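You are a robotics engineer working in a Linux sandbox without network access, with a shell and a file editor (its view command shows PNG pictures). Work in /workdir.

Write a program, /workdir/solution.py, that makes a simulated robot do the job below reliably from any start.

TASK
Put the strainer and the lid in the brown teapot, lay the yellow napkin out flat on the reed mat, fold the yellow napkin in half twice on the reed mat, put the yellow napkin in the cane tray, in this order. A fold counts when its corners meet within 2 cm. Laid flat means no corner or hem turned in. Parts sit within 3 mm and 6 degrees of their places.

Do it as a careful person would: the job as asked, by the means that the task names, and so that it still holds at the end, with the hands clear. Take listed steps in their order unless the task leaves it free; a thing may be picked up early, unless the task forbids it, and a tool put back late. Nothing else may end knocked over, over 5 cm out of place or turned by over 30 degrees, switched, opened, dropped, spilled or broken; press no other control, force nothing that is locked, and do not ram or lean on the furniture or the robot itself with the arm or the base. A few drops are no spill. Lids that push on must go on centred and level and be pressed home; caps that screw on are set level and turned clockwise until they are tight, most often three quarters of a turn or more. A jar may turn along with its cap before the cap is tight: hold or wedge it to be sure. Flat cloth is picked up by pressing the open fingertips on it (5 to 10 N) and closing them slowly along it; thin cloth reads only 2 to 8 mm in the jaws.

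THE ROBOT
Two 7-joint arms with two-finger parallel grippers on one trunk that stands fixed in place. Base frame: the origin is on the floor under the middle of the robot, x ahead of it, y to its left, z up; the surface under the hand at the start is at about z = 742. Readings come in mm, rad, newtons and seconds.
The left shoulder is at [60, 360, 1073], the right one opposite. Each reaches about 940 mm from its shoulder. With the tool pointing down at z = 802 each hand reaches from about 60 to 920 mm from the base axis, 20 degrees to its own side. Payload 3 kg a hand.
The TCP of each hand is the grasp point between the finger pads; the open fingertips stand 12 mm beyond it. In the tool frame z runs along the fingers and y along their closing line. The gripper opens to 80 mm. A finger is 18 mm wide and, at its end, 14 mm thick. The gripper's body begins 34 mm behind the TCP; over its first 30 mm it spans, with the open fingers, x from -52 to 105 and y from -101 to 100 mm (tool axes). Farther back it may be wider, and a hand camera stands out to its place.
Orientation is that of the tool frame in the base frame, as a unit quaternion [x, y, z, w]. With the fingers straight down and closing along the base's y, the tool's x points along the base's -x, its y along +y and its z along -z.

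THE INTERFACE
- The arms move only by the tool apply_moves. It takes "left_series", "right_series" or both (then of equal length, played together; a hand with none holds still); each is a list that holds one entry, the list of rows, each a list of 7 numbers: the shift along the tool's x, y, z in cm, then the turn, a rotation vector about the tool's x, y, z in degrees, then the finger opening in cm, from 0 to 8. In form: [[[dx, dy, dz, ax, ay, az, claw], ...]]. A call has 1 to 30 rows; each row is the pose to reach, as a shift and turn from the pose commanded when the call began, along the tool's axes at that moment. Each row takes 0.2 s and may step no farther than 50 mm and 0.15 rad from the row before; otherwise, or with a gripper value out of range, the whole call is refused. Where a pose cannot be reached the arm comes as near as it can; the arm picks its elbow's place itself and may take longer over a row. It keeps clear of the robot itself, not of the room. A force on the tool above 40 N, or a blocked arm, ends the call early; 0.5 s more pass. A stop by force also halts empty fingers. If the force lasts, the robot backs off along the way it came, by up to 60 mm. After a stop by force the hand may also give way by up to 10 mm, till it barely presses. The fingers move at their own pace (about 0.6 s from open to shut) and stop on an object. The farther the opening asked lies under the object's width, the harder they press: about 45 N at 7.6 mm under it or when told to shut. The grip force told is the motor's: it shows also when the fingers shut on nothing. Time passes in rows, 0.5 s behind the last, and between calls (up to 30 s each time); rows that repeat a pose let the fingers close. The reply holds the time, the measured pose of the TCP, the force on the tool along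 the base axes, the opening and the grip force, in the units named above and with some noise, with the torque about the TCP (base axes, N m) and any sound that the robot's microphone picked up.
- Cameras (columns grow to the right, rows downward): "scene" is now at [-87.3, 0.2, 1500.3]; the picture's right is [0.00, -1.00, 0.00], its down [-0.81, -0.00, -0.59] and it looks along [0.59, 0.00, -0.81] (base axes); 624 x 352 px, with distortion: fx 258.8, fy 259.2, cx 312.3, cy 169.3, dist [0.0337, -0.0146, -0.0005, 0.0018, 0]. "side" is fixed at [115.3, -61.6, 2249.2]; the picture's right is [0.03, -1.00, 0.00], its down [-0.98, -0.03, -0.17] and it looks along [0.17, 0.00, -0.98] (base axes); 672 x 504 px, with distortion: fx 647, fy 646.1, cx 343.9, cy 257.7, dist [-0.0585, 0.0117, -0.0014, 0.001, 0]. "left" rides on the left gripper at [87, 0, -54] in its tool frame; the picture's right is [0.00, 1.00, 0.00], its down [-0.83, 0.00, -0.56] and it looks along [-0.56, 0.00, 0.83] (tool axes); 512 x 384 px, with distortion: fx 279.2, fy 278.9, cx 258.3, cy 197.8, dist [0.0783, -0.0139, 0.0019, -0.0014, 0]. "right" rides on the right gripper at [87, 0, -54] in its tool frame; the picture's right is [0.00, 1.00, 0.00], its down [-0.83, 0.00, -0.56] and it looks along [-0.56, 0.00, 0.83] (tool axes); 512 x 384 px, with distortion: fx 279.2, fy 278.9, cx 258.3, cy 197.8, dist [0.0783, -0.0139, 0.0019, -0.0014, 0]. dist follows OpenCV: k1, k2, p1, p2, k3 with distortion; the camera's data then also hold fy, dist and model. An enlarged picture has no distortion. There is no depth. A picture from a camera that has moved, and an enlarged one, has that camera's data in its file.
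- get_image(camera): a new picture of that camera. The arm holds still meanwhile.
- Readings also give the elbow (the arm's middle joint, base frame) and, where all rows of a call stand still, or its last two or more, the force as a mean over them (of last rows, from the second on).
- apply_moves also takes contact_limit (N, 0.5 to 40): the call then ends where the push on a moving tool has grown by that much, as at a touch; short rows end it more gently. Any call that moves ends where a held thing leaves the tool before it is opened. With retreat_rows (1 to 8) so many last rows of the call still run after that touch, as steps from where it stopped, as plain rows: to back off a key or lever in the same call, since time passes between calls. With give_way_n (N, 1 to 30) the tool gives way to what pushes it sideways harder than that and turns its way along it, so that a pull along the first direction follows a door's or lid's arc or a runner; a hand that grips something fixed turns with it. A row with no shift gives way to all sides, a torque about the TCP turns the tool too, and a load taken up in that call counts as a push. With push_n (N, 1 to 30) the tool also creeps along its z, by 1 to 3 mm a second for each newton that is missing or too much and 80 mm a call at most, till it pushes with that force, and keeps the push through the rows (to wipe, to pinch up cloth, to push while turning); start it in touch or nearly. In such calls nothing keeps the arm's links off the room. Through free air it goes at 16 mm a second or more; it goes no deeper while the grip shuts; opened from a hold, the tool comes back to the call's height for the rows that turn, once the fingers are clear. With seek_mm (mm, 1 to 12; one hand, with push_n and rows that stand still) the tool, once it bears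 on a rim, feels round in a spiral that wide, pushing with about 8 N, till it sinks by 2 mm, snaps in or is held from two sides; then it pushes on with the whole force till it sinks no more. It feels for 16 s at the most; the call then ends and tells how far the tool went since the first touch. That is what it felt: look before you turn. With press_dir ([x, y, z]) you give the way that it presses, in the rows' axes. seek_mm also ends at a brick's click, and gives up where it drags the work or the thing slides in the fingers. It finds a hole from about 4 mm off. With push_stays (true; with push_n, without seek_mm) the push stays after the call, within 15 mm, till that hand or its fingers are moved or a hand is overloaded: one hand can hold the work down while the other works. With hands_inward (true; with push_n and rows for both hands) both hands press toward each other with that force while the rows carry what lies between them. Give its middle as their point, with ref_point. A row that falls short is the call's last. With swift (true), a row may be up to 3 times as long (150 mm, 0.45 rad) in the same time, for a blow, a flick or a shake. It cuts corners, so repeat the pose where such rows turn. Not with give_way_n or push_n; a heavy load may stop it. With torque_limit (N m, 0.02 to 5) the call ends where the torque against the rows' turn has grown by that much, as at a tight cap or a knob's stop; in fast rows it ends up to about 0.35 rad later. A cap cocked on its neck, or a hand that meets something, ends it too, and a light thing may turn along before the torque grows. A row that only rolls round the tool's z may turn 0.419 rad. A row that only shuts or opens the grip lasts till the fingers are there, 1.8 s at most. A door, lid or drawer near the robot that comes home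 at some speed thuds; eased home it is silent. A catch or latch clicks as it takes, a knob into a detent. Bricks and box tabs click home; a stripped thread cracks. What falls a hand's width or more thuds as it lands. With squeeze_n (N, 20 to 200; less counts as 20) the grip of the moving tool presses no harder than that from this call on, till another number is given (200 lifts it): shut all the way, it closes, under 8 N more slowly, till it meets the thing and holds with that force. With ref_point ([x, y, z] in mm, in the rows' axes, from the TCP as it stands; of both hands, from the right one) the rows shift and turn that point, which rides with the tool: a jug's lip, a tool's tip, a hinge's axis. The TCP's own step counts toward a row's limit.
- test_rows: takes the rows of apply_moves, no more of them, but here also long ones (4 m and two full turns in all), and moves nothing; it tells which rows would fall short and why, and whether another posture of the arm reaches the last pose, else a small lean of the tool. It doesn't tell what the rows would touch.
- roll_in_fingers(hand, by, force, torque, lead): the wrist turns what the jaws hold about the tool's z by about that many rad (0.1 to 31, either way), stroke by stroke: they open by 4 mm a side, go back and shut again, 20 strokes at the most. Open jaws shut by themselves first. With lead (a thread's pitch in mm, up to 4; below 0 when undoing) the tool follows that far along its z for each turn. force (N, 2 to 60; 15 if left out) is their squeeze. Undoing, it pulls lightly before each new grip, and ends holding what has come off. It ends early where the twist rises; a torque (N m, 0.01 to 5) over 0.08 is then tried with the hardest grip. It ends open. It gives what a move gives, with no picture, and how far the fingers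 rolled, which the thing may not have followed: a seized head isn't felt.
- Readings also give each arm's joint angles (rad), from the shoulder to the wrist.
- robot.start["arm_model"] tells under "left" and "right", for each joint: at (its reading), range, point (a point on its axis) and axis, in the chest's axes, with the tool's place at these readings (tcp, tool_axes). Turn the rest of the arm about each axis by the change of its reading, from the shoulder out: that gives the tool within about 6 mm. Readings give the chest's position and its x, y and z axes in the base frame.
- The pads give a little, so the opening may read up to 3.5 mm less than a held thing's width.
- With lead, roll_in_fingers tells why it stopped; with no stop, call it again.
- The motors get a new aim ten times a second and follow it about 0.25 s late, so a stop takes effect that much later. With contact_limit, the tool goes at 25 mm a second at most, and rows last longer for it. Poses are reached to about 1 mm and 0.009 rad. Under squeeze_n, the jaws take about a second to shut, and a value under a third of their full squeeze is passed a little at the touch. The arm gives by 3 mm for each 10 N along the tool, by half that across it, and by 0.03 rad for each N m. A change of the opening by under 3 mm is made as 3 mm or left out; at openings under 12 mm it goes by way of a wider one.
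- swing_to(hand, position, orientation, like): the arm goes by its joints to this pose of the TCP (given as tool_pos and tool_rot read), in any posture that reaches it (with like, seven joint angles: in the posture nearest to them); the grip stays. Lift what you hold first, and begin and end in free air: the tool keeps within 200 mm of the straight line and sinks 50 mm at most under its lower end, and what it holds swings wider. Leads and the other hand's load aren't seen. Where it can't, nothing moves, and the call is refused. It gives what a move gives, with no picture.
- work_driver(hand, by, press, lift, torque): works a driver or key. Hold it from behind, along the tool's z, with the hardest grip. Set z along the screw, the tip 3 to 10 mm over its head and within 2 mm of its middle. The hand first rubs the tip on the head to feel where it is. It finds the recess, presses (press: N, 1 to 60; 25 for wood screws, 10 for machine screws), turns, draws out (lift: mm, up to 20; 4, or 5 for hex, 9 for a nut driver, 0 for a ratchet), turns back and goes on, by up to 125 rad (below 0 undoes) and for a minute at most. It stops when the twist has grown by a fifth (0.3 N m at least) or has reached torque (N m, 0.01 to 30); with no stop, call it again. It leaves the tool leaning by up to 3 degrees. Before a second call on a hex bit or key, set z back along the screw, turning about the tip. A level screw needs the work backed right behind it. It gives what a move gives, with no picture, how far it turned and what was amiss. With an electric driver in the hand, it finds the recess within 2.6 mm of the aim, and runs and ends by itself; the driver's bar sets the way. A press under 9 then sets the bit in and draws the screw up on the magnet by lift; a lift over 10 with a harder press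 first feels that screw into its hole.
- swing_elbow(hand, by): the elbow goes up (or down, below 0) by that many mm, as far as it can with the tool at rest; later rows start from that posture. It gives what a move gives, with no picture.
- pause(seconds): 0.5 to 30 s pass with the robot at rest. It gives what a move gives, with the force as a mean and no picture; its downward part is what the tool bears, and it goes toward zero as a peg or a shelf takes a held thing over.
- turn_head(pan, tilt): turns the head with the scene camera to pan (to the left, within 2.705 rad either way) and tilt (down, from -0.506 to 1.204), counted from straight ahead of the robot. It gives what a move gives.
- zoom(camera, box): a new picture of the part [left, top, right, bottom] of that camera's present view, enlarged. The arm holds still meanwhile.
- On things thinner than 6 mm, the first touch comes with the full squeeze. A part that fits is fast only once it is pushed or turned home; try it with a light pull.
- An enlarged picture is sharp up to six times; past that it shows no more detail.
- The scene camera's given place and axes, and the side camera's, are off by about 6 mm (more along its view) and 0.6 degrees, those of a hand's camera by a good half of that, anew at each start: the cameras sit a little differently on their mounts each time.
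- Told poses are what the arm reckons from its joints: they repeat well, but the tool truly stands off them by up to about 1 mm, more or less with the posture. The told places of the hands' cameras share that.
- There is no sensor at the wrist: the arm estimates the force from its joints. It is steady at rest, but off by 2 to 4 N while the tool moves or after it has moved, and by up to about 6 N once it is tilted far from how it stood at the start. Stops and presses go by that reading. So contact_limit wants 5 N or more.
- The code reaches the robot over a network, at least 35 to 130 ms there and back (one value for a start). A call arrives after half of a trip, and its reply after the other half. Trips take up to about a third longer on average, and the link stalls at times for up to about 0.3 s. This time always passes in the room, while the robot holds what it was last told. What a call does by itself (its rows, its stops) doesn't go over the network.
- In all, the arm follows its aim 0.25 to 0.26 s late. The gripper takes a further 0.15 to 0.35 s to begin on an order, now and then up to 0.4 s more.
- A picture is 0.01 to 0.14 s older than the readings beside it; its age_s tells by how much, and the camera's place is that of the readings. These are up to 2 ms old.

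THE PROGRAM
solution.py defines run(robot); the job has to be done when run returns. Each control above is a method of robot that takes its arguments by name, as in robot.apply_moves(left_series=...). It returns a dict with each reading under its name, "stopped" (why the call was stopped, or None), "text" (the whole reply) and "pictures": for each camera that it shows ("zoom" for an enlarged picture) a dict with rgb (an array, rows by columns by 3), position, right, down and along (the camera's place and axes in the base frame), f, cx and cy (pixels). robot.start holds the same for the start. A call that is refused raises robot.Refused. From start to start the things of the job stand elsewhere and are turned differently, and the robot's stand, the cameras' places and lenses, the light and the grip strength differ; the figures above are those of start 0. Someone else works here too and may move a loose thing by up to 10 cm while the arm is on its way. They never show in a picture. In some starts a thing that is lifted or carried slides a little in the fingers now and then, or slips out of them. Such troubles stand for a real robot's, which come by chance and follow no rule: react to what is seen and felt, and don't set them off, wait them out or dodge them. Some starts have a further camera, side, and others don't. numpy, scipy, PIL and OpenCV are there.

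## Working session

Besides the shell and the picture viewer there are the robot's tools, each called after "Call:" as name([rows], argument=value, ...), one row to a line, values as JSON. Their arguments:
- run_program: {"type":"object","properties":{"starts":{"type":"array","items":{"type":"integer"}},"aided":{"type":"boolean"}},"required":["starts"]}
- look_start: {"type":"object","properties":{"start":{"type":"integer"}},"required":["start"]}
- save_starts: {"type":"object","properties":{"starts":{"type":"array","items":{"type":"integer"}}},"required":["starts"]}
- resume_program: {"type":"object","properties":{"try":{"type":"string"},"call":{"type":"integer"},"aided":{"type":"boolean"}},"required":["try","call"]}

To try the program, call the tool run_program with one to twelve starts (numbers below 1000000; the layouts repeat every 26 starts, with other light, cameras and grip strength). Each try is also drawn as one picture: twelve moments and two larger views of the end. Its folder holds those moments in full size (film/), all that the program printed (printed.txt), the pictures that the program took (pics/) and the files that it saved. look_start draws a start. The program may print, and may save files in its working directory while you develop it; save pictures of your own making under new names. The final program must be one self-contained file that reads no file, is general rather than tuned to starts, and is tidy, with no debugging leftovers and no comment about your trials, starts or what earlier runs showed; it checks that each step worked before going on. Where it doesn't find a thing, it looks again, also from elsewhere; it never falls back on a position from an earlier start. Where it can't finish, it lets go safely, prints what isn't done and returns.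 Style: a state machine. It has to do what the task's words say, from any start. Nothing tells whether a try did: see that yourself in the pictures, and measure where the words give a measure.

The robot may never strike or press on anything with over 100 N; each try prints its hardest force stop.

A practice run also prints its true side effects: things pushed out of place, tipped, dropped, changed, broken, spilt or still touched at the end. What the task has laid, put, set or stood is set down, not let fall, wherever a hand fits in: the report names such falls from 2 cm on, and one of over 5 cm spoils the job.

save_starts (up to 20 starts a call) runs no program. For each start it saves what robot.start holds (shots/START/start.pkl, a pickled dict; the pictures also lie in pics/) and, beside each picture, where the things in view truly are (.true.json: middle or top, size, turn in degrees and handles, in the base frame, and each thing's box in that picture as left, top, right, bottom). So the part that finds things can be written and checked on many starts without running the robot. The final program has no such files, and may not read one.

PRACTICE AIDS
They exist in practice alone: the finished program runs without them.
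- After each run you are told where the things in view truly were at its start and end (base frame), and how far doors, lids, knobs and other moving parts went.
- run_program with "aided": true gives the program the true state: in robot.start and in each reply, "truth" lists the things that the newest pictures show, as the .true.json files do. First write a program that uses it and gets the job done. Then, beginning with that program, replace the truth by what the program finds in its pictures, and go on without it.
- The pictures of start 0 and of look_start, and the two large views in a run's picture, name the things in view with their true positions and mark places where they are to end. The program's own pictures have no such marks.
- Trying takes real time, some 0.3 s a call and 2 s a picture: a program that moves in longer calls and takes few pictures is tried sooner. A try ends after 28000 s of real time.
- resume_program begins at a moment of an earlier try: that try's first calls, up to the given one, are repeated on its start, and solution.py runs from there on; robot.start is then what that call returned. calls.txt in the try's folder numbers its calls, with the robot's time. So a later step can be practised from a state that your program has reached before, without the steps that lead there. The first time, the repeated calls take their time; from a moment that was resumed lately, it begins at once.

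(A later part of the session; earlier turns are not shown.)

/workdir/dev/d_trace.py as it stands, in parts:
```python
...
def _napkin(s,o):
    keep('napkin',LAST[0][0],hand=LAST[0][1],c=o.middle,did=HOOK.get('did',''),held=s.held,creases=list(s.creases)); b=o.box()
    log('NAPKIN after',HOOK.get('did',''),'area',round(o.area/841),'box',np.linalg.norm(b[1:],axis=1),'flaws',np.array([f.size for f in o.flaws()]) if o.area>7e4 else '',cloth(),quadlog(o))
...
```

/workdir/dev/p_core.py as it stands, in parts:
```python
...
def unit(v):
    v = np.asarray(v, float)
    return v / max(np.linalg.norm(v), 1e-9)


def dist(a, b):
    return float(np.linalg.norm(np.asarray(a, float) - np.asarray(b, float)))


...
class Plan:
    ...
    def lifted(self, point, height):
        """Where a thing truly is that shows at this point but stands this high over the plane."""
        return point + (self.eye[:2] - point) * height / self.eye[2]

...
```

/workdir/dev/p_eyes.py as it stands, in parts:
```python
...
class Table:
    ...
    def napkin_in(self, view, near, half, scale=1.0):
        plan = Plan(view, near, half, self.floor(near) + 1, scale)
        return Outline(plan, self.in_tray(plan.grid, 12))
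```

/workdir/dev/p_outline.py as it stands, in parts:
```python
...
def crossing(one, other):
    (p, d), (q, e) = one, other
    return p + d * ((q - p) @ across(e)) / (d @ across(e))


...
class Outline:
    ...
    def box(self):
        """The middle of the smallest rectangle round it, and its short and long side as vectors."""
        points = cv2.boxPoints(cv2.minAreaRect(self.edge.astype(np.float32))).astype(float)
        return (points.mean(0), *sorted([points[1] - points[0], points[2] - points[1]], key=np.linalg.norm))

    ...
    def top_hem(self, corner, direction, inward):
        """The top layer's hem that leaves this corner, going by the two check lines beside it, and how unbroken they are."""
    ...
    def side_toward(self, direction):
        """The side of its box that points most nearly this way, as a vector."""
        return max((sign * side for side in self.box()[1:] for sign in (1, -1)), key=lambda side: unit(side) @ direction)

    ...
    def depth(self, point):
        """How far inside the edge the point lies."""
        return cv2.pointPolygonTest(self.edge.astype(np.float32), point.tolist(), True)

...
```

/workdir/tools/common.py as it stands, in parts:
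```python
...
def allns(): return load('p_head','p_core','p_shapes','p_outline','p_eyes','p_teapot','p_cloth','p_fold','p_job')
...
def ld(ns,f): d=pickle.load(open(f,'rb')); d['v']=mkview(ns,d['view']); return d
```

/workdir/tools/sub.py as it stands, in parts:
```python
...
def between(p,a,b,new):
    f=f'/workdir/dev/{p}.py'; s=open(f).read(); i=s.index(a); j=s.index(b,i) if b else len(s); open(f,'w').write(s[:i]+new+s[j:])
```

```bash
cd /workdir; for d in runs/087_*; do echo "== $d $(grep -c 'STATE turn_strip' $d/log.txt) $(tail -1 $d/log.txt | cut -c1-20)"; grep -h "LAB\|CRASH\|STUCK\|STOP\|   gap" $d/log.txt | sed 's/^\[[0-9]* \([0-9]*s\) [0-9]*\]/\1/; s/LAB //; s/, /,/g' | cut -c1-170; done
```

```text
== runs/087_start1063 1 [161 348s 2117] END 
202s    gap 14.7 [148.3 304. ]
202s    gap 3.9 [148.3 304. ]
217s    gap 3.4 [149.3 301.3]
217s    gap 7.2 [149.3 301.3]
257s    gap 17.8 [153.7 156.4]
257s seen dv [0,0,0,0] du [0,0,0,0] | v [-1,7,-2] u [-2,-2,0] z [1,1,13,16] gap 10 {}
264s push v12 u0 h4.5 in40 dv [8,8,8,10] du [1,1,1,0] | v [-1,8,0] u [-1,-1,0] z [1,1,13,16] gap 9 {'F': -0.2,'z': 0.3}
268s push v-12 u0 h2 in40 dv [-11,-12,-11,-12] du [0,1,0,0] | v [-1,8,-1] u [0,-1,0] z [1,1,13,16] gap 9 {'F': 1.0,'z': 2.1}
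272s push v12 u0 h7 in40 dv [0,1,-1,2] du [0,-1,1,1] | v [-1,7,1] u [-1,0,1] z [1,1,13,16] gap 8 {'F': -1.0,'z': 0.1}
275s seen dv [0,0,0,0] du [0,0,0,0] | v [-1,7,1] u [-1,0,1] z [1,1,13,16] gap 8 {}
286s    STOP stopped in row 20 (right hand): the held thing left the tool; the commanded pose is now th [79.6,3.8]
300s stow swap False check_stowed
304s    gap 18.1 [148.8 152.8]
304s seen dv [0,0,0,0] du [0,0,0,0] | v [-8,-10,-18] u [0,-2,-3] z [4,5,20,19] gap 18 {}
312s push v12 u0 h3.5 in40 dv [12,13,13,13] du [2,2,1,1] | v [-7,-9,-17] u [0,-3,-4] z [4,5,20,19] gap 17 {'F': 0.3,'z': 0.6}
316s push v12 u0 h1 in40 dv [11,11,11,11] du [-1,-1,0,0] | v [-7,-9,-17] u [0,-2,-3] z [4,5,20,19] gap 17 {'F': 6.0,'z': 2.4}
320s push v12 u0 h6 in40 dv [0,0,0,5] du [0,0,0,0] | v [-7,-9,-12] u [0,-2,-3] z [4,5,19,20] gap 12 {'F': -0.6,'z': -0.2}
330s stroke aside45 above-1 dv [-5,-4,-1,-3] du [-2,-1,-1,-1] | v [-6,-5,-10] u [1,-1,-2] z [4,5,19,20] gap 10 {'F': 9.8}
332s    STOP stopped in row 9 (right hand): the force on the tool passed its limit at 47 N (the reading [79.6,41.9]
333s    STOP stopped in row 4 (right hand): the force on the tool passed its limit at 41 N (the reading [79.6,33.8]
333s knead 12 dv [-2,-2,-3,-3] du [-1,-2,-2,-2] | v [-6,-6,-11] u [0,-2,-3] z [3,4,19,19] gap 11 {'F': 3.0}
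339s push v0 u-10 h4 in40 dv [0,0,0,0] du [-8,-8,-8,-8] | v [-6,-6,-11] u [0,-2,-3] z [4,5,18,19] gap 11 {'F': 1.2,'z': -0.2}
343s push v-12 u0 h4 in40 dv [-12,-12,-11,-12] du [0,0,0,0] | v [-6,-5,-11] u [0,-2,-3] z [4,5,19,20] gap 11 {'F': 1.7,'z': -0.2}
348s    gap 18.4 [147.9 152.8]
348s seen dv [0,0,0,0] du [0,0,0,0] | v [-6,-5,-11] u [0,-2,-3] z [4,5,19,20] gap 11 {}
== runs/087_start170 1 [146 354s 1883] END 
201s    gap 5.4 [149.7 300.3]
201s    gap 11.4 [149.7 300.3]
216s    gap 6.7 [149.4 300.8]
216s    gap 8.3 [149.4 300.8]
252s    gap 25.4 [151.6 161. ]
252s seen dv [0,0,0,0] du [0,0,0,0] | v [2,25,5] u [0,6,3] z [1,4,1,14] gap 26 {}
262s push v12 u0 h2 in40 dv [11,11,12,11] du [0,0,0,0] | v [2,26,5] u [0,6,3] z [1,4,1,14] gap 26 {'F': 3.4,'z': 1.9}
266s push v-12 u0 h7 in40 dv [0,0,0,0] du [0,0,0,0] | v [2,26,5] u [0,6,3] z [1,4,1,14] gap 26 {'F': 0.3,'z': 0.0}
270s push v12 u0 h4.5 in40 dv [4,4,4,8] du [-1,0,-1,-1] | v [1,26,8] u [0,6,3] z [1,4,1,13] gap 26 {'F': 0.4,'z': 0.2}
275s seen dv [0,0,0,0] du [0,0,0,0] | v [1,26,8] u [0,6,3] z [1,4,1,13] gap 26 {}
286s    STOP stopped in row 18 (right hand): the held thing left the tool; the commanded pose is now th [80.0,12.9]
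299s stow swap True check_stowed
303s    gap 44.4 [154.2 162.9]
303s seen dv [0,0,0,0] du [0,0,0,0] | v [3,29,11] u [4,14,12] z [4,12,4,16] gap 32 {}
310s push v85 u0 h8 in125 dv [0,0,0,0] du [0,0,0,0] | v [3,29,11] u [4,14,12] z [4,12,4,16] gap 32 {'F': 0.1,'z': -0.1}
320s stroke aside30 above1 dv [-4,-4,-3,3] du [-3,-3,-3,-1] | v [3,30,18] u [4,15,14] z [4,12,4,14] gap 33 {'F': 5.7}
326s push v12 u0 h8 in40 dv [1,0,1,0] du [0,0,0,0] | v [2,30,17] u [4,15,14] z [4,12,4,14] gap 33 {'F': 0.7,'z': 0.0}
330s push v12 u0 h5 in40 dv [0,1,0,2] du [0,0,0,0] | v [3,30,19] u [4,15,14] z [4,12,4,14] gap 33 {'F': 1.0,'z': 0.4}
334s push v12 u0 h2 in40 dv [11,11,12,11] du [0,0,0,0] | v [3,31,19] u [4,15,14] z [4,12,4,14] gap 34 {'F': 4.5,'z': 1.5}
341s knead 12 dv [9,8,8,8] du [1,1,4,6] | v [2,30,18] u [4,18,19] z [4,12,4,17] gap 34 {'F': 3.7}
348s push v0 u10 h4 in40 dv [1,1,1,0] du [7,7,8,10] | v [2,30,17] u [4,19,22] z [4,12,4,18] gap 35 {'F': 2.1,'z': 0.3}
352s push v-12 u0 h4 in40 dv [-9,-9,-9,-11] du [0,0,-1,0] | v [2,30,15] u [4,18,22] z [4,12,4,18] gap 34 {'F': 0.7,'z': 0.4}
354s    gap 52.7 [153.9 165.6]
354s seen dv [0,0,0,0] du [0,0,0,0] | v [2,31,16] u [4,16,22] z [4,12,4,18] gap 34 {}
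== runs/087_start171 1 [132 324s 1860] END 
164s    gap 2.9 [150.5 299. ]
164s    gap 7.8 [150.5 299. ]
180s    gap 7.6 [149.8 300.8]
180s    gap 2.9 [149.8 300.8]
213s    gap 10.2 [153.4 154.2]
213s seen dv [0,0,0,0] du [0,0,0,0] | v [-2,1,-3] u [-1,-5,-2] z [4,4,5,9] gap 5 {}
222s push v-12 u0 h7 in40 dv [0,0,0,0] du [0,0,0,0] | v [-2,1,-3] u [-1,-5,-2] z [4,5,5,9] gap 5 {'F': 0.9,'z': 0.0}
226s push v12 u0 h4.5 in40 dv [2,2,3,4] du [0,0,0,0] | v [-2,2,-1] u [-1,-4,-2] z [4,4,5,8] gap 5 {'F': -0.5,'z': 0.2}
230s push v-12 u0 h2 in40 dv [-12,-12,-13,-13] du [1,1,0,0] | v [-2,1,-2] u [-1,-5,-2] z [4,4,5,8] gap 5 {'F': 2.6,'z': 1.1}
235s seen dv [0,0,0,0] du [0,0,0,0] | v [-2,1,-2] u [-1,-5,-2] z [4,4,5,8] gap 5 {}
261s stow swap True check_stowed
265s    gap 27.9 [151.6 152.4]
265s seen dv [0,0,0,0] du [0,0,0,0] | v [-1,2,-3] u [0,-4,-2] z [7,8,9,12] gap 5 {}
278s stroke aside72 above-1 dv [-2,-1,-3,-4] du [-2,-2,-1,0] | v [0,1,-5] u [0,-3,0] z [7,8,9,12] gap 7 {'F': 9.7}
290s stroke aside30 above-1 dv [-1,-2,-2,-2] du [0,0,0,0] | v [-1,0,-6] u [0,-3,0] z [7,8,9,12] gap 7 {'F': 9.2}
296s push v12 u0 h6 in40 dv [0,0,0,1] du [0,0,0,0] | v [-1,0,-5] u [0,-3,0] z [7,8,9,12] gap 6 {'F': -0.4,'z': 0.1}
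300s push v12 u0 h3.5 in40 dv [11,11,11,11] du [1,1,1,0] | v [-1,0,-5] u [0,-3,-1] z [7,8,9,11] gap 5 {'F': 2.1,'z': 0.3}
305s push v12 u0 h1 in40 dv [12,12,12,12] du [-1,-1,-1,-1] | v [-1,0,-5] u [0,-3,-1] z [7,8,9,11] gap 5 {'F': 5.0,'z': 1.9}
310s    STOP stopped in row 3 (right hand): the force on the tool passed its limit at 47 N (the reading [79.9,33.7]
310s knead 12 dv [0,1,1,0] du [0,0,0,0] | v [0,1,-5] u [0,-3,-1] z [7,8,9,11] gap 6 {'F': 27.6}
316s push v0 u-10 h4 in40 dv [0,0,0,0] du [0,0,-1,-4] | v [0,1,-5] u [0,-4,-5] z [7,8,9,12] gap 7 {'F': -2.9,'z': 0.9}
321s push v-12 u0 h4 in40 dv [0,0,0,0] du [0,0,0,0] | v [0,1,-5] u [0,-4,-5] z [7,8,9,12] gap 7 {'F': 0.4,'z': 0.5}
324s    gap 22.9 [153.9 154.2]
324s seen dv [0,0,0,0] du [0,0,0,0] | v [0,1,-5] u [0,-4,-5] z [7,8,9,12] gap 7 {}
== runs/087_start174 1 [131 308s 1688] END 
156s    gap 7.5 [147.5 303.2]
156s    gap 5.3 [147.5 303.2]
170s    gap 5.4 [147.  303.8]
170s    gap 2.9 [147.  303.8]
205s    gap 15.8 [149.5 152.3]
205s seen dv [0,0,0,0] du [0,0,0,0] | v [7,12,1] u [5,1,13] z [4,5,4,10] gap 16 {}
212s push v12 u0 h7 in40 dv [0,1,1,3] du [0,1,0,1] | v [8,13,4] u [6,2,14] z [4,5,4,10] gap 16 {'F': 0.7,'z': 0.0}
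216s push v-12 u0 h4.5 in40 dv [-9,-9,-9,-11] du [-2,-2,-2,-1] | v [8,13,2] u [6,2,15] z [4,5,4,10] gap 18 {'F': 0.4,'z': 0.4}
220s push v12 u0 h2 in40 dv [11,11,11,12] du [1,1,1,-1] | v [8,13,3] u [6,2,14] z [4,5,4,10] gap 16 {'F': 2.9,'z': 1.7}
223s seen dv [0,0,0,0] du [0,0,0,0] | v [7,13,2] u [6,2,14] z [4,5,4,10] gap 16 {}
234s    STOP stopped in row 16 (right hand): the held thing left the tool; the commanded pose is now th [80.1,11.2]
250s stow swap False check_stowed
253s    gap 20.9 [153.3 153.3]
253s seen dv [0,0,0,0] du [0,0,0,0] | v [-5,-6,-18] u [2,-1,11] z [9,10,11,15] gap 21 {}
265s stroke aside72 above-1 dv [1,1,1,-1] du [-1,-1,0,-3] | v [-5,-6,-20] u [2,0,9] z [9,10,11,14] gap 22 {'F': 11.7}
272s stroke aside30 above-1 dv [-7,-1,-1,1] du [-6,-2,-1,-2] | v [1,0,-12] u [6,5,13] z [9,9,10,15] gap 18 {'F': 8.7}
278s push v12 u0 h6 in40 dv [1,1,4,2] du [1,1,0,3] | v [1,3,-11] u [6,4,15] z [9,10,11,13] gap 19 {'F': 1.3,'z': 0.1}
282s push v12 u0 h3.5 in40 dv [12,12,12,12] du [0,0,1,1] | v [1,3,-11] u [6,5,16] z [9,10,11,13] gap 19 {'F': 2.7,'z': 0.5}
286s push v12 u0 h1 in40 dv [10,10,10,11] du [-1,0,0,0] | v [1,3,-10] u [7,6,17] z [9,10,11,13] gap 20 {'F': 6.2,'z': 2.3}
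294s knead 12 dv [0,1,1,4] du [0,-1,0,-5] | v [2,4,-6] u [6,6,12] z [9,10,10,15] gap 13 {'F': 5.7}
300s push v0 u10 h4 in40 dv [1,1,1,0] du [2,2,2,5] | v [2,4,-7] u [6,6,15] z [9,10,10,18] gap 17 {'F': 1.1,'z': 0.1}
304s push v-12 u0 h4 in40 dv [-9,-10,-9,-10] du [-2,-1,-1,-3] | v [1,4,-8] u [7,7,14] z [9,10,10,17] gap 16 {'F': -0.5,'z': 0.6}
308s    gap 16.2 [151.8 153. ]
308s seen dv [0,0,0,0] du [0,0,0,0] | v [1,4,-8] u [7,7,14] z [9,10,10,17] gap 16 {}
== runs/087_start181 0 [154 286s 1838] END 
286s STUCK smoothing the napkin did not work
== runs/087_start183 1 [147 327s 1744] END 
45s    STOP stopped in row 2 (left hand): the force on the tool passed its limit at 40 N (the readings [2.5,80.0]
139s    STOP stopped in row 10 (left hand): the held thing left the tool; the commanded pose is now the [4.2,3.2]
163s    gap 15.5 [149.2 303.1]
163s    gap 6.3 [149.2 303.1]
178s    gap 6.6 [150.3 302.2]
178s    gap 14.1 [150.3 302.2]
214s    gap 16.7 [153.4 154.1]
214s seen dv [0,0,0,0] du [0,0,0,0] | v [7,5,5] u [12,-1,-5] z [1,3,9,8] gap 17 {}
223s push v-12 u0 h7 in40 dv [-1,0,-1,0] du [-1,0,1,0] | v [8,5,5] u [13,0,-4] z [2,3,9,9] gap 17 {'F': 0.1,'z': 0.0}
227s push v12 u0 h4.5 in40 dv [10,9,10,11] du [2,1,1,1] | v [7,5,7] u [12,-1,-6] z [2,3,9,10] gap 17 {'F': 0.9,'z': 0.0}
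231s push v-12 u0 h2 in40 dv [-10,-10,-11,-11] du [-1,0,0,0] | v [7,4,6] u [13,0,-5] z [2,3,10,10] gap 18 {'F': 3.4,'z': 1.8}
236s seen dv [0,0,0,0] du [0,0,0,0] | v [7,4,6] u [13,-1,-5] z [2,3,10,10] gap 18 {}
248s    STOP stopped in row 20 (right hand): the held thing left the tool; the commanded pose is now th [79.6,4.4]
262s stow swap True check_stowed
265s    gap 29.2 [153.5 154.9]
265s seen dv [0,0,0,0] du [0,0,0,0] | v [7,1,1] u [12,-4,-8] z [6,6,14,14] gap 21 {}
284s stroke aside72 above-1 dv [-1,-1,-3,-4] du [0,1,1,1] | v [7,-1,-2] u [13,-3,-7] z [6,7,15,14] gap 22 {'F': 14.8}
291s stroke aside30 above-1 dv [-3,-3,-3,-2] du [-1,-2,-1,-1] | v [7,-1,-1] u [12,-3,-7] z [6,7,14,14] gap 21 {'F': 14.5}
297s push v12 u0 h6 in40 dv [0,0,0,0] du [0,0,0,0] | v [7,-1,-1] u [12,-3,-7] z [6,7,14,15] gap 21 {'F': 0.5,'z': 0.3}
301s push v12 u0 h3.5 in40 dv [12,11,11,11] du [0,1,0,0] | v [6,-2,-2] u [13,-3,-7] z [6,6,14,15] gap 22 {'F': 0.6,'z': 0.2}
305s push v12 u0 h1 in40 dv [11,11,11,11] du [1,0,0,1] | v [6,-2,-2] u [12,-4,-7] z [5,6,14,15] gap 21 {'F': 7.2,'z': 2.1}
312s knead 12 dv [6,4,9,9] du [1,2,2,2] | v [4,1,1] u [13,-3,-6] z [4,6,12,13] gap 19 {'F': 4.1}
318s push v0 u-10 h4 in40 dv [-1,0,-2,-1] du [-9,-9,-9,-10] | v [5,0,1] u [13,-3,-7] z [5,6,14,14] gap 20 {'F': -1.3,'z': -0.1}
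322s push v-12 u0 h4 in40 dv [-8,-8,-9,-11] du [-1,-2,-1,-1] | v [5,-1,-2] u [12,-3,-7] z [5,6,15,13] gap 20 {'F': -0.5,'z': 0.5}
327s    gap 22.4 [153.5 155.1]
327s seen dv [0,0,0,0] du [0,0,0,0] | v [5,-1,-2] u [12,-3,-7] z [5,6,15,13] gap 20 {}
== runs/087_start187 1 [150 356s 1771] END 
259s    gap 5.2 [149.  300.5]
259s    gap 12.4 [149.  300.5]
274s    gap 6.9 [150. 301.]
274s    gap 14.8 [150. 301.]
305s    gap 8.8 [149.6 299.6]
305s    gap 13.0 [149.6 299.6]
338s    gap 23.7 [149.6 154. ]
338s seen dv [0,0,0,0] du [0,0,0,0] | v [4,20,12] u [0,1,13] z [5,6,13,26] gap 20 {}
348s push v12 u0 h4.5 in40 dv [3,4,4,5] du [1,1,1,0] | v [5,21,14] u [0,2,12] z [5,6,14,25] gap 21 {'F': -0.3,'z': 0.2}
352s push v-12 u0 h2 in40 dv [-11,-11,-12,-11] du [0,0,0,0] | v [5,21,14] u [0,2,12] z [5,6,14,24] gap 21 {'F': 2.5,'z': 1.3}
356s push v12 u0 h7 in40 dv [0,0,0,0] du [0,0,0,0] | v [5,21,14] u [0,2,12] z [5,6,14,25] gap 21 {'F': 0.4,'z': 0.0}
== runs/087_start212 1 [132 312s 1581] END 
162s    gap 7.6 [150.5 305.4]
162s    gap 5.9 [150.5 305.4]
178s    gap 10.0 [148.9 303.3]
178s    gap 8.0 [148.9 303.3]
210s    gap 14.6 [155.3 155.6]
210s seen dv [0,0,0,0] du [0,0,0,0] | v [3,9,12] u [-2,25,-1] z [1,6,1,8] gap 28 {}
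219s push v12 u0 h2 in40 dv [11,11,11,11] du [0,0,1,1] | v [3,9,12] u [-2,27,0] z [1,7,1,12] gap 30 {'F': 3.3,'z': 1.4}
223s push v-12 u0 h7 in40 dv [0,0,0,0] du [0,0,0,0] | v [3,9,12] u [-2,27,0] z [1,6,1,12] gap 30 {'F': 1.5,'z': -0.2}
227s push v12 u0 h4.5 in40 dv [6,6,9,11] du [0,0,0,0] | v [3,12,17] u [-2,27,0] z [1,6,1,10] gap 30 {'F': 0.7,'z': 0.0}
231s seen dv [0,0,0,0] du [0,0,0,0] | v [3,12,17] u [-2,27,0] z [1,6,1,10] gap 30 {}
255s stow swap False check_stowed
258s    gap 33.2 [152.7 153.4]
258s seen dv [0,0,0,0] du [0,0,0,0] | v [1,12,-2] u [-2,12,-2] z [4,10,4,16] gap 20 {}
267s push v85 u0 h8 in125 dv [0,0,1,1] du [0,0,0,0] | v [1,13,-1] u [-2,12,-2] z [4,10,4,16] gap 20 {'F': 0.2,'z': 0.1}
276s stroke aside30 above1 dv [9,8,8,11] du [3,3,3,1] | v [0,12,1] u [-2,12,-4] z [4,10,4,16] gap 19 {'F': 5.8}
282s push v12 u0 h8 in40 dv [0,0,5,6] du [0,-1,-1,-1] | v [0,17,7] u [-3,11,-5] z [4,9,4,14] gap 22 {'F': 0.9,'z': 0.2}
286s push v12 u0 h5 in40 dv [0,0,3,3] du [0,0,0,0] | v [0,20,10] u [-3,11,-5] z [4,10,4,14] gap 24 {'F': 0.4,'z': 0.0}
291s push v12 u0 h2 in40 dv [12,12,12,12] du [-1,0,-1,0] | v [0,20,10] u [-2,11,-4] z [4,10,4,14] gap 24 {'F': 1.0,'z': 1.1}
298s knead 12 dv [0,0,1,1] du [0,-1,-2,-1] | v [0,21,11] u [-3,9,-5] z [4,8,3,9] gap 24 {'F': 5.1}
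304s push v0 u10 h4 in40 dv [0,0,0,2] du [1,1,1,6] | v [0,21,13] u [-3,9,0] z [4,9,3,14] gap 24 {'F': 0.5,'z': 0.1}
308s push v-12 u0 h4 in40 dv [-7,-6,-6,-10] du [-2,-2,-3,-5] | v [1,22,10] u [-3,8,-3] z [4,10,3,13] gap 24 {'F': 0.7,'z': 0.0}
312s    gap 40.8 [153.3 157.8]
312s seen dv [0,0,0,0] du [0,0,0,0] | v [1,22,10] u [-3,9,-2] z [4,10,3,13] gap 24 {}
== runs/087_start227 0 [133 286s 1287] END 
286s STUCK smoothing the napkin did not work
== runs/087_start228 1 [159 370s 1850] END 
129s    STOP stopped in row 24 (right hand): the force on the tool passed its limit at 40 N (the readin [35.7,35.7]
143s    STOP stopped in row 5 (right hand): the force on the tool passed its limit at 40 N (the reading [19.2,18.8]
159s    STOP stopped in row 4 (right hand): the force on the tool passed its limit at 40 N (the reading [21.9,21.9]
176s    STOP stopped in row 10 (right hand): the force on the tool passed its limit at 40 N (the readin [4.2,2.5]
220s    gap 5.2 [151.  306.4]
220s    gap 11.8 [151.  306.4]
236s    gap 4.5 [150.3 307.6]
236s    gap 14.7 [150.3 307.6]
274s    gap 10.9 [154.  156.2]
274s seen dv [0,0,0,0] du [0,0,0,0] | v [8,4,-9] u [7,-5,1] z [4,4,16,18] gap 18 {}
281s push v12 u0 h7 in40 dv [0,0,0,7] du [0,0,0,-1] | v [8,4,-2] u [7,-5,0] z [4,4,16,17] gap 12 {'F': 2.2,'z': 0.3}
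285s push v-12 u0 h4.5 in40 dv [-5,-5,-4,-13] du [-2,-2,-1,-1] | v [8,4,-10] u [7,-4,1] z [4,4,16,18] gap 19 {'F': 1.7,'z': 0.7}
289s push v12 u0 h2 in40 dv [12,12,12,12] du [0,0,0,0] | v [8,4,-10] u [7,-4,1] z [4,4,16,19] gap 19 {'F': 5.3,'z': 2.0}
294s seen dv [0,0,0,0] du [0,0,0,0] | v [8,5,-10] u [7,-4,1] z [4,4,16,19] gap 19 {}
320s stow swap False check_stowed
323s    gap 18.6 [147.  152.9]
323s seen dv [0,0,0,0] du [0,0,0,0] | v [0,-8,-22] u [5,-7,-2] z [7,9,19,22] gap 23 {}
333s stroke aside72 above-1 dv [-1,0,0,1] du [-2,-2,-2,-3] | v [1,-7,-20] u [5,-7,-3] z [7,9,19,22] gap 23 {'F': 10.8}
341s stroke aside30 above-1 dv [-5,-5,-5,1] du [-2,-2,-1,1] | v [1,-7,-14] u [5,-6,0] z [7,9,20,22] gap 16 {'F': 14.2}
347s push v12 u0 h6 in40 dv [0,0,1,0] du [1,0,0,0] | v [1,-6,-14] u [4,-7,-1] z [7,9,20,22] gap 16 {'F': 0.9,'z': -0.1}
351s push v12 u0 h3.5 in40 dv [13,12,12,12] du [1,2,1,1] | v [0,-7,-15] u [5,-7,-1] z [7,9,19,21] gap 17 {'F': 2.9,'z': 0.7}
355s push v12 u0 h1 in40 dv [11,11,11,11] du [-2,-2,-1,-2] | v [0,-7,-15] u [5,-6,-1] z [7,9,19,22] gap 17 {'F': 8.2,'z': 2.4}
359s    STOP stopped in row 16 (right hand): the force on the tool passed its limit at 40 N (the readin [80.0,41.8]
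360s    STOP stopped in row 4 (right hand): the force on the tool passed its limit at 46 N (the reading [80.0,33.6]
360s knead 12 dv [-4,-3,-3,-4] du [1,1,0,0] | v [1,-6,-15] u [5,-7,-2] z [7,9,19,22] gap 18 {'F': 3.9}
366s push v0 u10 h4 in40 dv [0,0,0,0] du [6,6,6,7] | v [1,-6,-15] u [5,-7,-1] z [7,9,20,21] gap 17 {'F': 3.7,'z': 0.4}
370s push v-12 u0 h4 in40 dv [-8,-9,-9,-12] du [-1,0,0,0] | v [0,-7,-19] u [5,-7,-1] z [7,9,20,22] gap 20 {'F': 2.6,'z': 0.2}
== runs/087_start241 1 [137 348s 1921] END 
157s    gap 6.9 [149.5 305.9]
157s    gap 10.7 [149.5 305.9]
172s    gap 6.1 [150.4 304.4]
172s    gap 8.9 [150.4 304.4]
207s    gap 3.5 [150.9 299.7]
207s    gap 8.8 [150.9 299.7]
244s    gap 13.3 [154.3 154.8]
244s seen dv [0,0,0,0] du [0,0,0,0] | v [1,8,0] u [0,-2,0] z [3,5,15,18] gap 9 {}
253s push v12 u0 h4.5 in40 dv [4,4,4,6] du [1,0,1,1] | v [1,8,2] u [-1,-2,0] z [3,5,15,18] gap 9 {'F': 1.6,'z': 0.2}
257s push v-12 u0 h2 in40 dv [-13,-11,-12,-12] du [-1,-1,0,0] | v [2,9,3] u [0,-1,1] z [3,5,15,17] gap 9 {'F': 2.7,'z': 1.6}
261s push v12 u0 h7 in40 dv [0,-1,0,0] du [0,1,0,0] | v [1,9,3] u [0,-1,1] z [3,5,15,18] gap 9 {'F': 0.1,'z': 0.0}
265s seen dv [0,0,0,0] du [0,0,0,0] | v [1,9,3] u [0,-1,1] z [3,5,15,18] gap 9 {}
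303s stow swap True check_stowed
305s    gap 20.2 [148.1 156.6]
305s seen dv [0,0,0,0] du [0,0,0,0] | v [0,6,-15] u [5,3,4] z [6,10,17,22] gap 21 {}
312s push v12 u0 h3.5 in40 dv [11,11,11,12] du [1,2,2,1] | v [0,6,-14] u [6,4,4] z [6,10,16,22] gap 20 {'F': 2.7,'z': 0.4}
317s push v12 u0 h1 in40 dv [11,12,12,12] du [1,0,0,1] | v [1,7,-13] u [5,3,4] z [6,10,16,22] gap 20 {'F': 7.9,'z': 2.1}
321s push v12 u0 h6 in40 dv [0,0,0,7] du [0,0,0,-1] | v [1,7,-6] u [5,3,2] z [6,9,16,21] gap 13 {'F': 1.9,'z': -0.4}
330s stroke aside45 above-1 dv [1,1,1,1] du [1,2,2,2] | v [1,7,-6] u [6,4,3] z [6,9,15,21] gap 13 {'F': 9.5}
336s knead 12 dv [0,0,1,7] du [0,0,0,2] | v [1,8,1] u [6,4,5] z [6,7,11,21] gap 9 {'F': 7.2}
342s push v0 u-10 h4 in40 dv [-1,-1,-1,-1] du [-10,-10,-10,-10] | v [1,8,1] u [6,4,5] z [6,7,11,21] gap 9 {'F': 3.0,'z': 0.0}
346s push v-12 u0 h4 in40 dv [-9,-8,-8,-12] du [-2,-2,-3,-2] | v [2,9,-2] u [6,3,5] z [6,7,11,21] gap 11 {'F': -0.1,'z': 0.2}
348s    gap 33.4 [150.3 155.9]
348s seen dv [0,0,0,0] du [0,0,0,0] | v [2,9,-2] u [6,3,5] z [6,7,11,21] gap 11 {}
== runs/087_start243 1 [163 351s 1791] END 
164s    STOP stopped in row 25 (left hand): the arm was blocked (arm near the other arm); the commanded [44.0,44.0]
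289s    gap 9.8 [148.7 304. ]
289s    gap 12.2 [148.7 304. ]
304s    gap 10.1 [148.5 305.8]
304s    gap 8.9 [148.5 305.8]
336s    gap 13.0 [152.6 155. ]
336s seen dv [0,0,0,0] du [0,0,0,0] | v [7,7,-1] u [6,-6,-1] z [4,6,3,7] gap 13 {}
343s push v-12 u0 h7 in40 dv [0,0,0,0] du [0,0,0,0] | v [7,7,-1] u [6,-6,-1] z [4,7,3,7] gap 13 {'F': 0.7,'z': 0.1}
347s push v12 u0 h4.5 in40 dv [1,2,1,4] du [0,0,-1,0] | v [8,6,2] u [6,-7,-1] z [4,7,3,11] gap 13 {'F': 1.2,'z': -0.2}
351s push v-12 u0 h2 in40 dv [-12,-12,-12,-12] du [-1,0,0,-1] | v [9,7,2] u [6,-6,-1] z [4,6,3,11] gap 13 {'F': 4.6,'z': 1.2}
```

```bash
cd /workdir; python3 - <<'E'
import sys; sys.path.insert(0,'tools')
from sub import *
between('p_outline','    def gap(self, first, second, height, halves=np.inf):','    def depth(self, point):','''    def open_corners(self, first, second, height, halves=np.inf):
        """The corners where these two sides begin, or None: the outermost on each side, the top one and a hidden one.

        The top layer stands this high. Along the second side it is halves long together with the bottom layer.
        """
        corner, first, second = self.box()[0] - (first + second) / 2, unit(first), unit(second)
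        hems, plain = zip(self.top_hem(corner, first, second), self.top_hem(corner, second, first))
        if min(plain) < 0.045:
            return None
        top = self.plan.lifted(crossing(*hems), height)
        aside, ahead = ((self.edge - top) @ way for way in (first, second))
        crease = ahead[(np.abs(aside - 28) < 17) & (ahead > 80)]
        tips = [self.edge[np.argmin(self.edge @ way)] for way in (first + 0.4 * second, second + 0.4 * first)]
        return tips + [top, top + second * max(2 * np.median(crease) - halves if crease.size else 0, 0)]

    def gap(self, *layout):
        """How far apart those corners lie."""
        tips = self.open_corners(*layout)
        return max(dist(a, b) for a in tips for b in tips) if tips else np.inf

''')
E
sed -n '/def open_corners/,/def inward/p' dev/p_outline.py | tail -14; cat dev/p_head.py; head -20 dev/p_core.py; grep -n "TRAY_SIZE =\|TRAY_Z\b.*=" dev/*.py | head -3; grep -o '"name": "brown teapot", [^}]*' shots/9/pics/000_scene.true.json
cat > /tmp/ev.py <<'E'
import sys; sys.path.insert(0,'/workdir/tools')
from common import *
ns=allns(); unit=ns['unit']
for f in sorted(glob.glob('/workdir/runs/087*/v*_napkin.pkl')):
    if 'check_stowed' not in f and 'stow_nap' not in f: continue
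    d=ld(ns,f); t=ns['Table'](None,None); t.mat,t.tray,t.tray_yaw=d['mat'],d['tray'],d['tray_yaw']; o=t.napkin_in(d['v'],d['c'],280)
    s=[o.side_toward(c) for c in d['creases']]; Cn=np.array(d['truth']['yellow napkin']['own_corners'])[:,:2]; T=o.open_corners(*s,9)
    print(f[23:50],'true',round(np.linalg.norm(Cn[:,None]-Cn,axis=-1).max()),[round(o.gap(*s,9,h)) for h in (263,271,279,287,999)] if T else None,'short',T and round((T[2]-T[1])@unit(s[1])),'pot',np.round(d['pot']-o.box()[0]))
E
timeout 100 python3 /tmp/ev.py
```

```text
        crease = ahead[(np.abs(aside - 28) < 17) & (ahead > 80)]
        tips = [self.edge[np.argmin(self.edge @ way)] for way in (first + 0.4 * second, second + 0.4 * first)]
        return tips + [top, top + second * max(2 * np.median(crease) - halves if crease.size else 0, 0)]

    def gap(self, *layout):
        """How far apart those corners lie."""
        tips = self.open_corners(*layout)
        return max(dist(a, b) for a in tips for b in tips) if tips else np.inf

    def depth(self, point):
        """How far inside the edge the point lies."""
        return cv2.pointPolygonTest(self.edge.astype(np.float32), point.tolist(), True)

    def inward(self, tip):
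"""Puts the strainer and the lid in the teapot, lays the napkin out flat, folds it twice and stows it in the tray.

Lengths are in mm and angles in degrees, in the robot's base frame. Job at the end of the file is the state machine.
"""
import copy
from collections import Counter, namedtuple
from itertools import product

import cv2
import numpy as np
from scipy.ndimage import gaussian_filter1d, maximum_filter1d, median_filter
from scipy.optimize import least_squares
from scipy.spatial.transform import Rotation

HANDS = ("left", "right")
SIDE = {"left": 1.0, "right": -1.0}
UP = np.array([0.0, 0.0, 1.0])
FINGERS_DOWN = np.diag([-1.0, 1.0, -1.0])
FINGERTIP = 12.0          # mm from the TCP to the end of the fingers
FINGER_WIDTH = 18.0
WRIST_BACK, WRIST_SIDE = 207.0, 88.0
ARM_SPAN = 702.0          # shoulder to wrist, a little short of the stretched arm
SAFE_HEIGHT = 890.0       # the fingers pass over everything on the table

dev/p_eyes.py:5:TABLE_Z, MAT_Z, TRAY_Z, TRAY_RIM_Z = 740.0, 742.0, 745.0, 760.0
dev/p_eyes.py:7:TRAY_SIZE = np.array([360.0, 220.0])
dev/x_exp.py:74:    way+=[To(at(end-back*direction,TRAY_Z+FINGERTIP+above),step=step) for back,above,step in tail or((165,tow-3,20),(75,tow-3,18),(42,56,15),(15,28,15),(0,9,8))]
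1063/v0130_stow_napkin.pkl true 8 [26, 18, 13, 13, 13] short 13 pot [  -2. -427.]
1063/v0141_check_stowed_nap true 18 [18, 18, 18, 18, 18] short 17 pot [175.  -9.]
1063/v0160_check_stowed_nap true 11 [18, 18, 18, 18, 18] short 12 pot [166. -14.]
170/v0114_stow_napkin.pkl true 26 [43, 35, 27, 19, 17] short 13 pot [  63. -326.]
170/v0125_check_stowed_napk true 32 [44, 36, 36, 36, 36] short 15 pot [172.  -4.]
170/v0145_check_stowed_napk true 34 [52, 45, 37, 37, 37] short 10 pot [167.  -2.]
171/v0100_stow_napkin.pkl true 5 [22, 14, 10, 10, 10] short 9 pot [  50. -384.]
171/v0110_check_stowed_napk true 5 [26, 18, 11, 11, 11] short 11 pot [170. -10.]
171/v0131_check_stowed_napk true 7 [23, 16, 14, 14, 14] short 11 pot [152. -13.]
174/v0099_stow_napkin.pkl true 16 [14, 14, 14, 14, 14] short 14 pot [  -6. -431.]
174/v0110_check_stowed_napk true 21 [20, 20, 20, 20, 20] short 20 pot [173.  -1.]
174/v0130_check_stowed_napk true 16 [16, 16, 16, 16, 16] short 16 pot [173. -17.]
183/v0114_stow_napkin.pkl true 18 [32, 24, 16, 8, 3] short -1 pot [ -12. -377.]
183/v0125_check_stowed_napk true 21 [28, 20, 12, 6, 6] short -1 pot [176. -10.]
183/v0146_check_stowed_napk true 20 [23, 15, 7, 4, 4] short 0 pot [161. -20.]
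212/v0102_stow_napkin.pkl true 30 [34, 26, 18, 10, 3] short 2 pot [ -30. -394.]
212/v0111_check_stowed_napk true 20 [34, 30, 30, 30, 30] short 16 pot [170.   3.]
212/v0131_check_stowed_napk true 24 [41, 34, 27, 25, 25] short 12 pot [173. -20.]
228/v0132_stow_napkin.pkl true 19 [13, 13, 13, 13, 13] short 12 pot [ -17. -470.]
228/v0141_check_stowed_napk true 23 [18, 18, 18, 18, 18] short 17 pot [173.  -9.]
241/v0108_stow_napkin.pkl true 9 [24, 16, 8, 7, 7] short 7 pot [  41. -378.]
241/v0118_check_stowed_napk true 21 [20, 20, 20, 20, 20] short 20 pot [178.  -1.]
241/v0136_check_stowed_napk true 11 [35, 27, 19, 11, 10] short 9 pot [195.  -4.]
```

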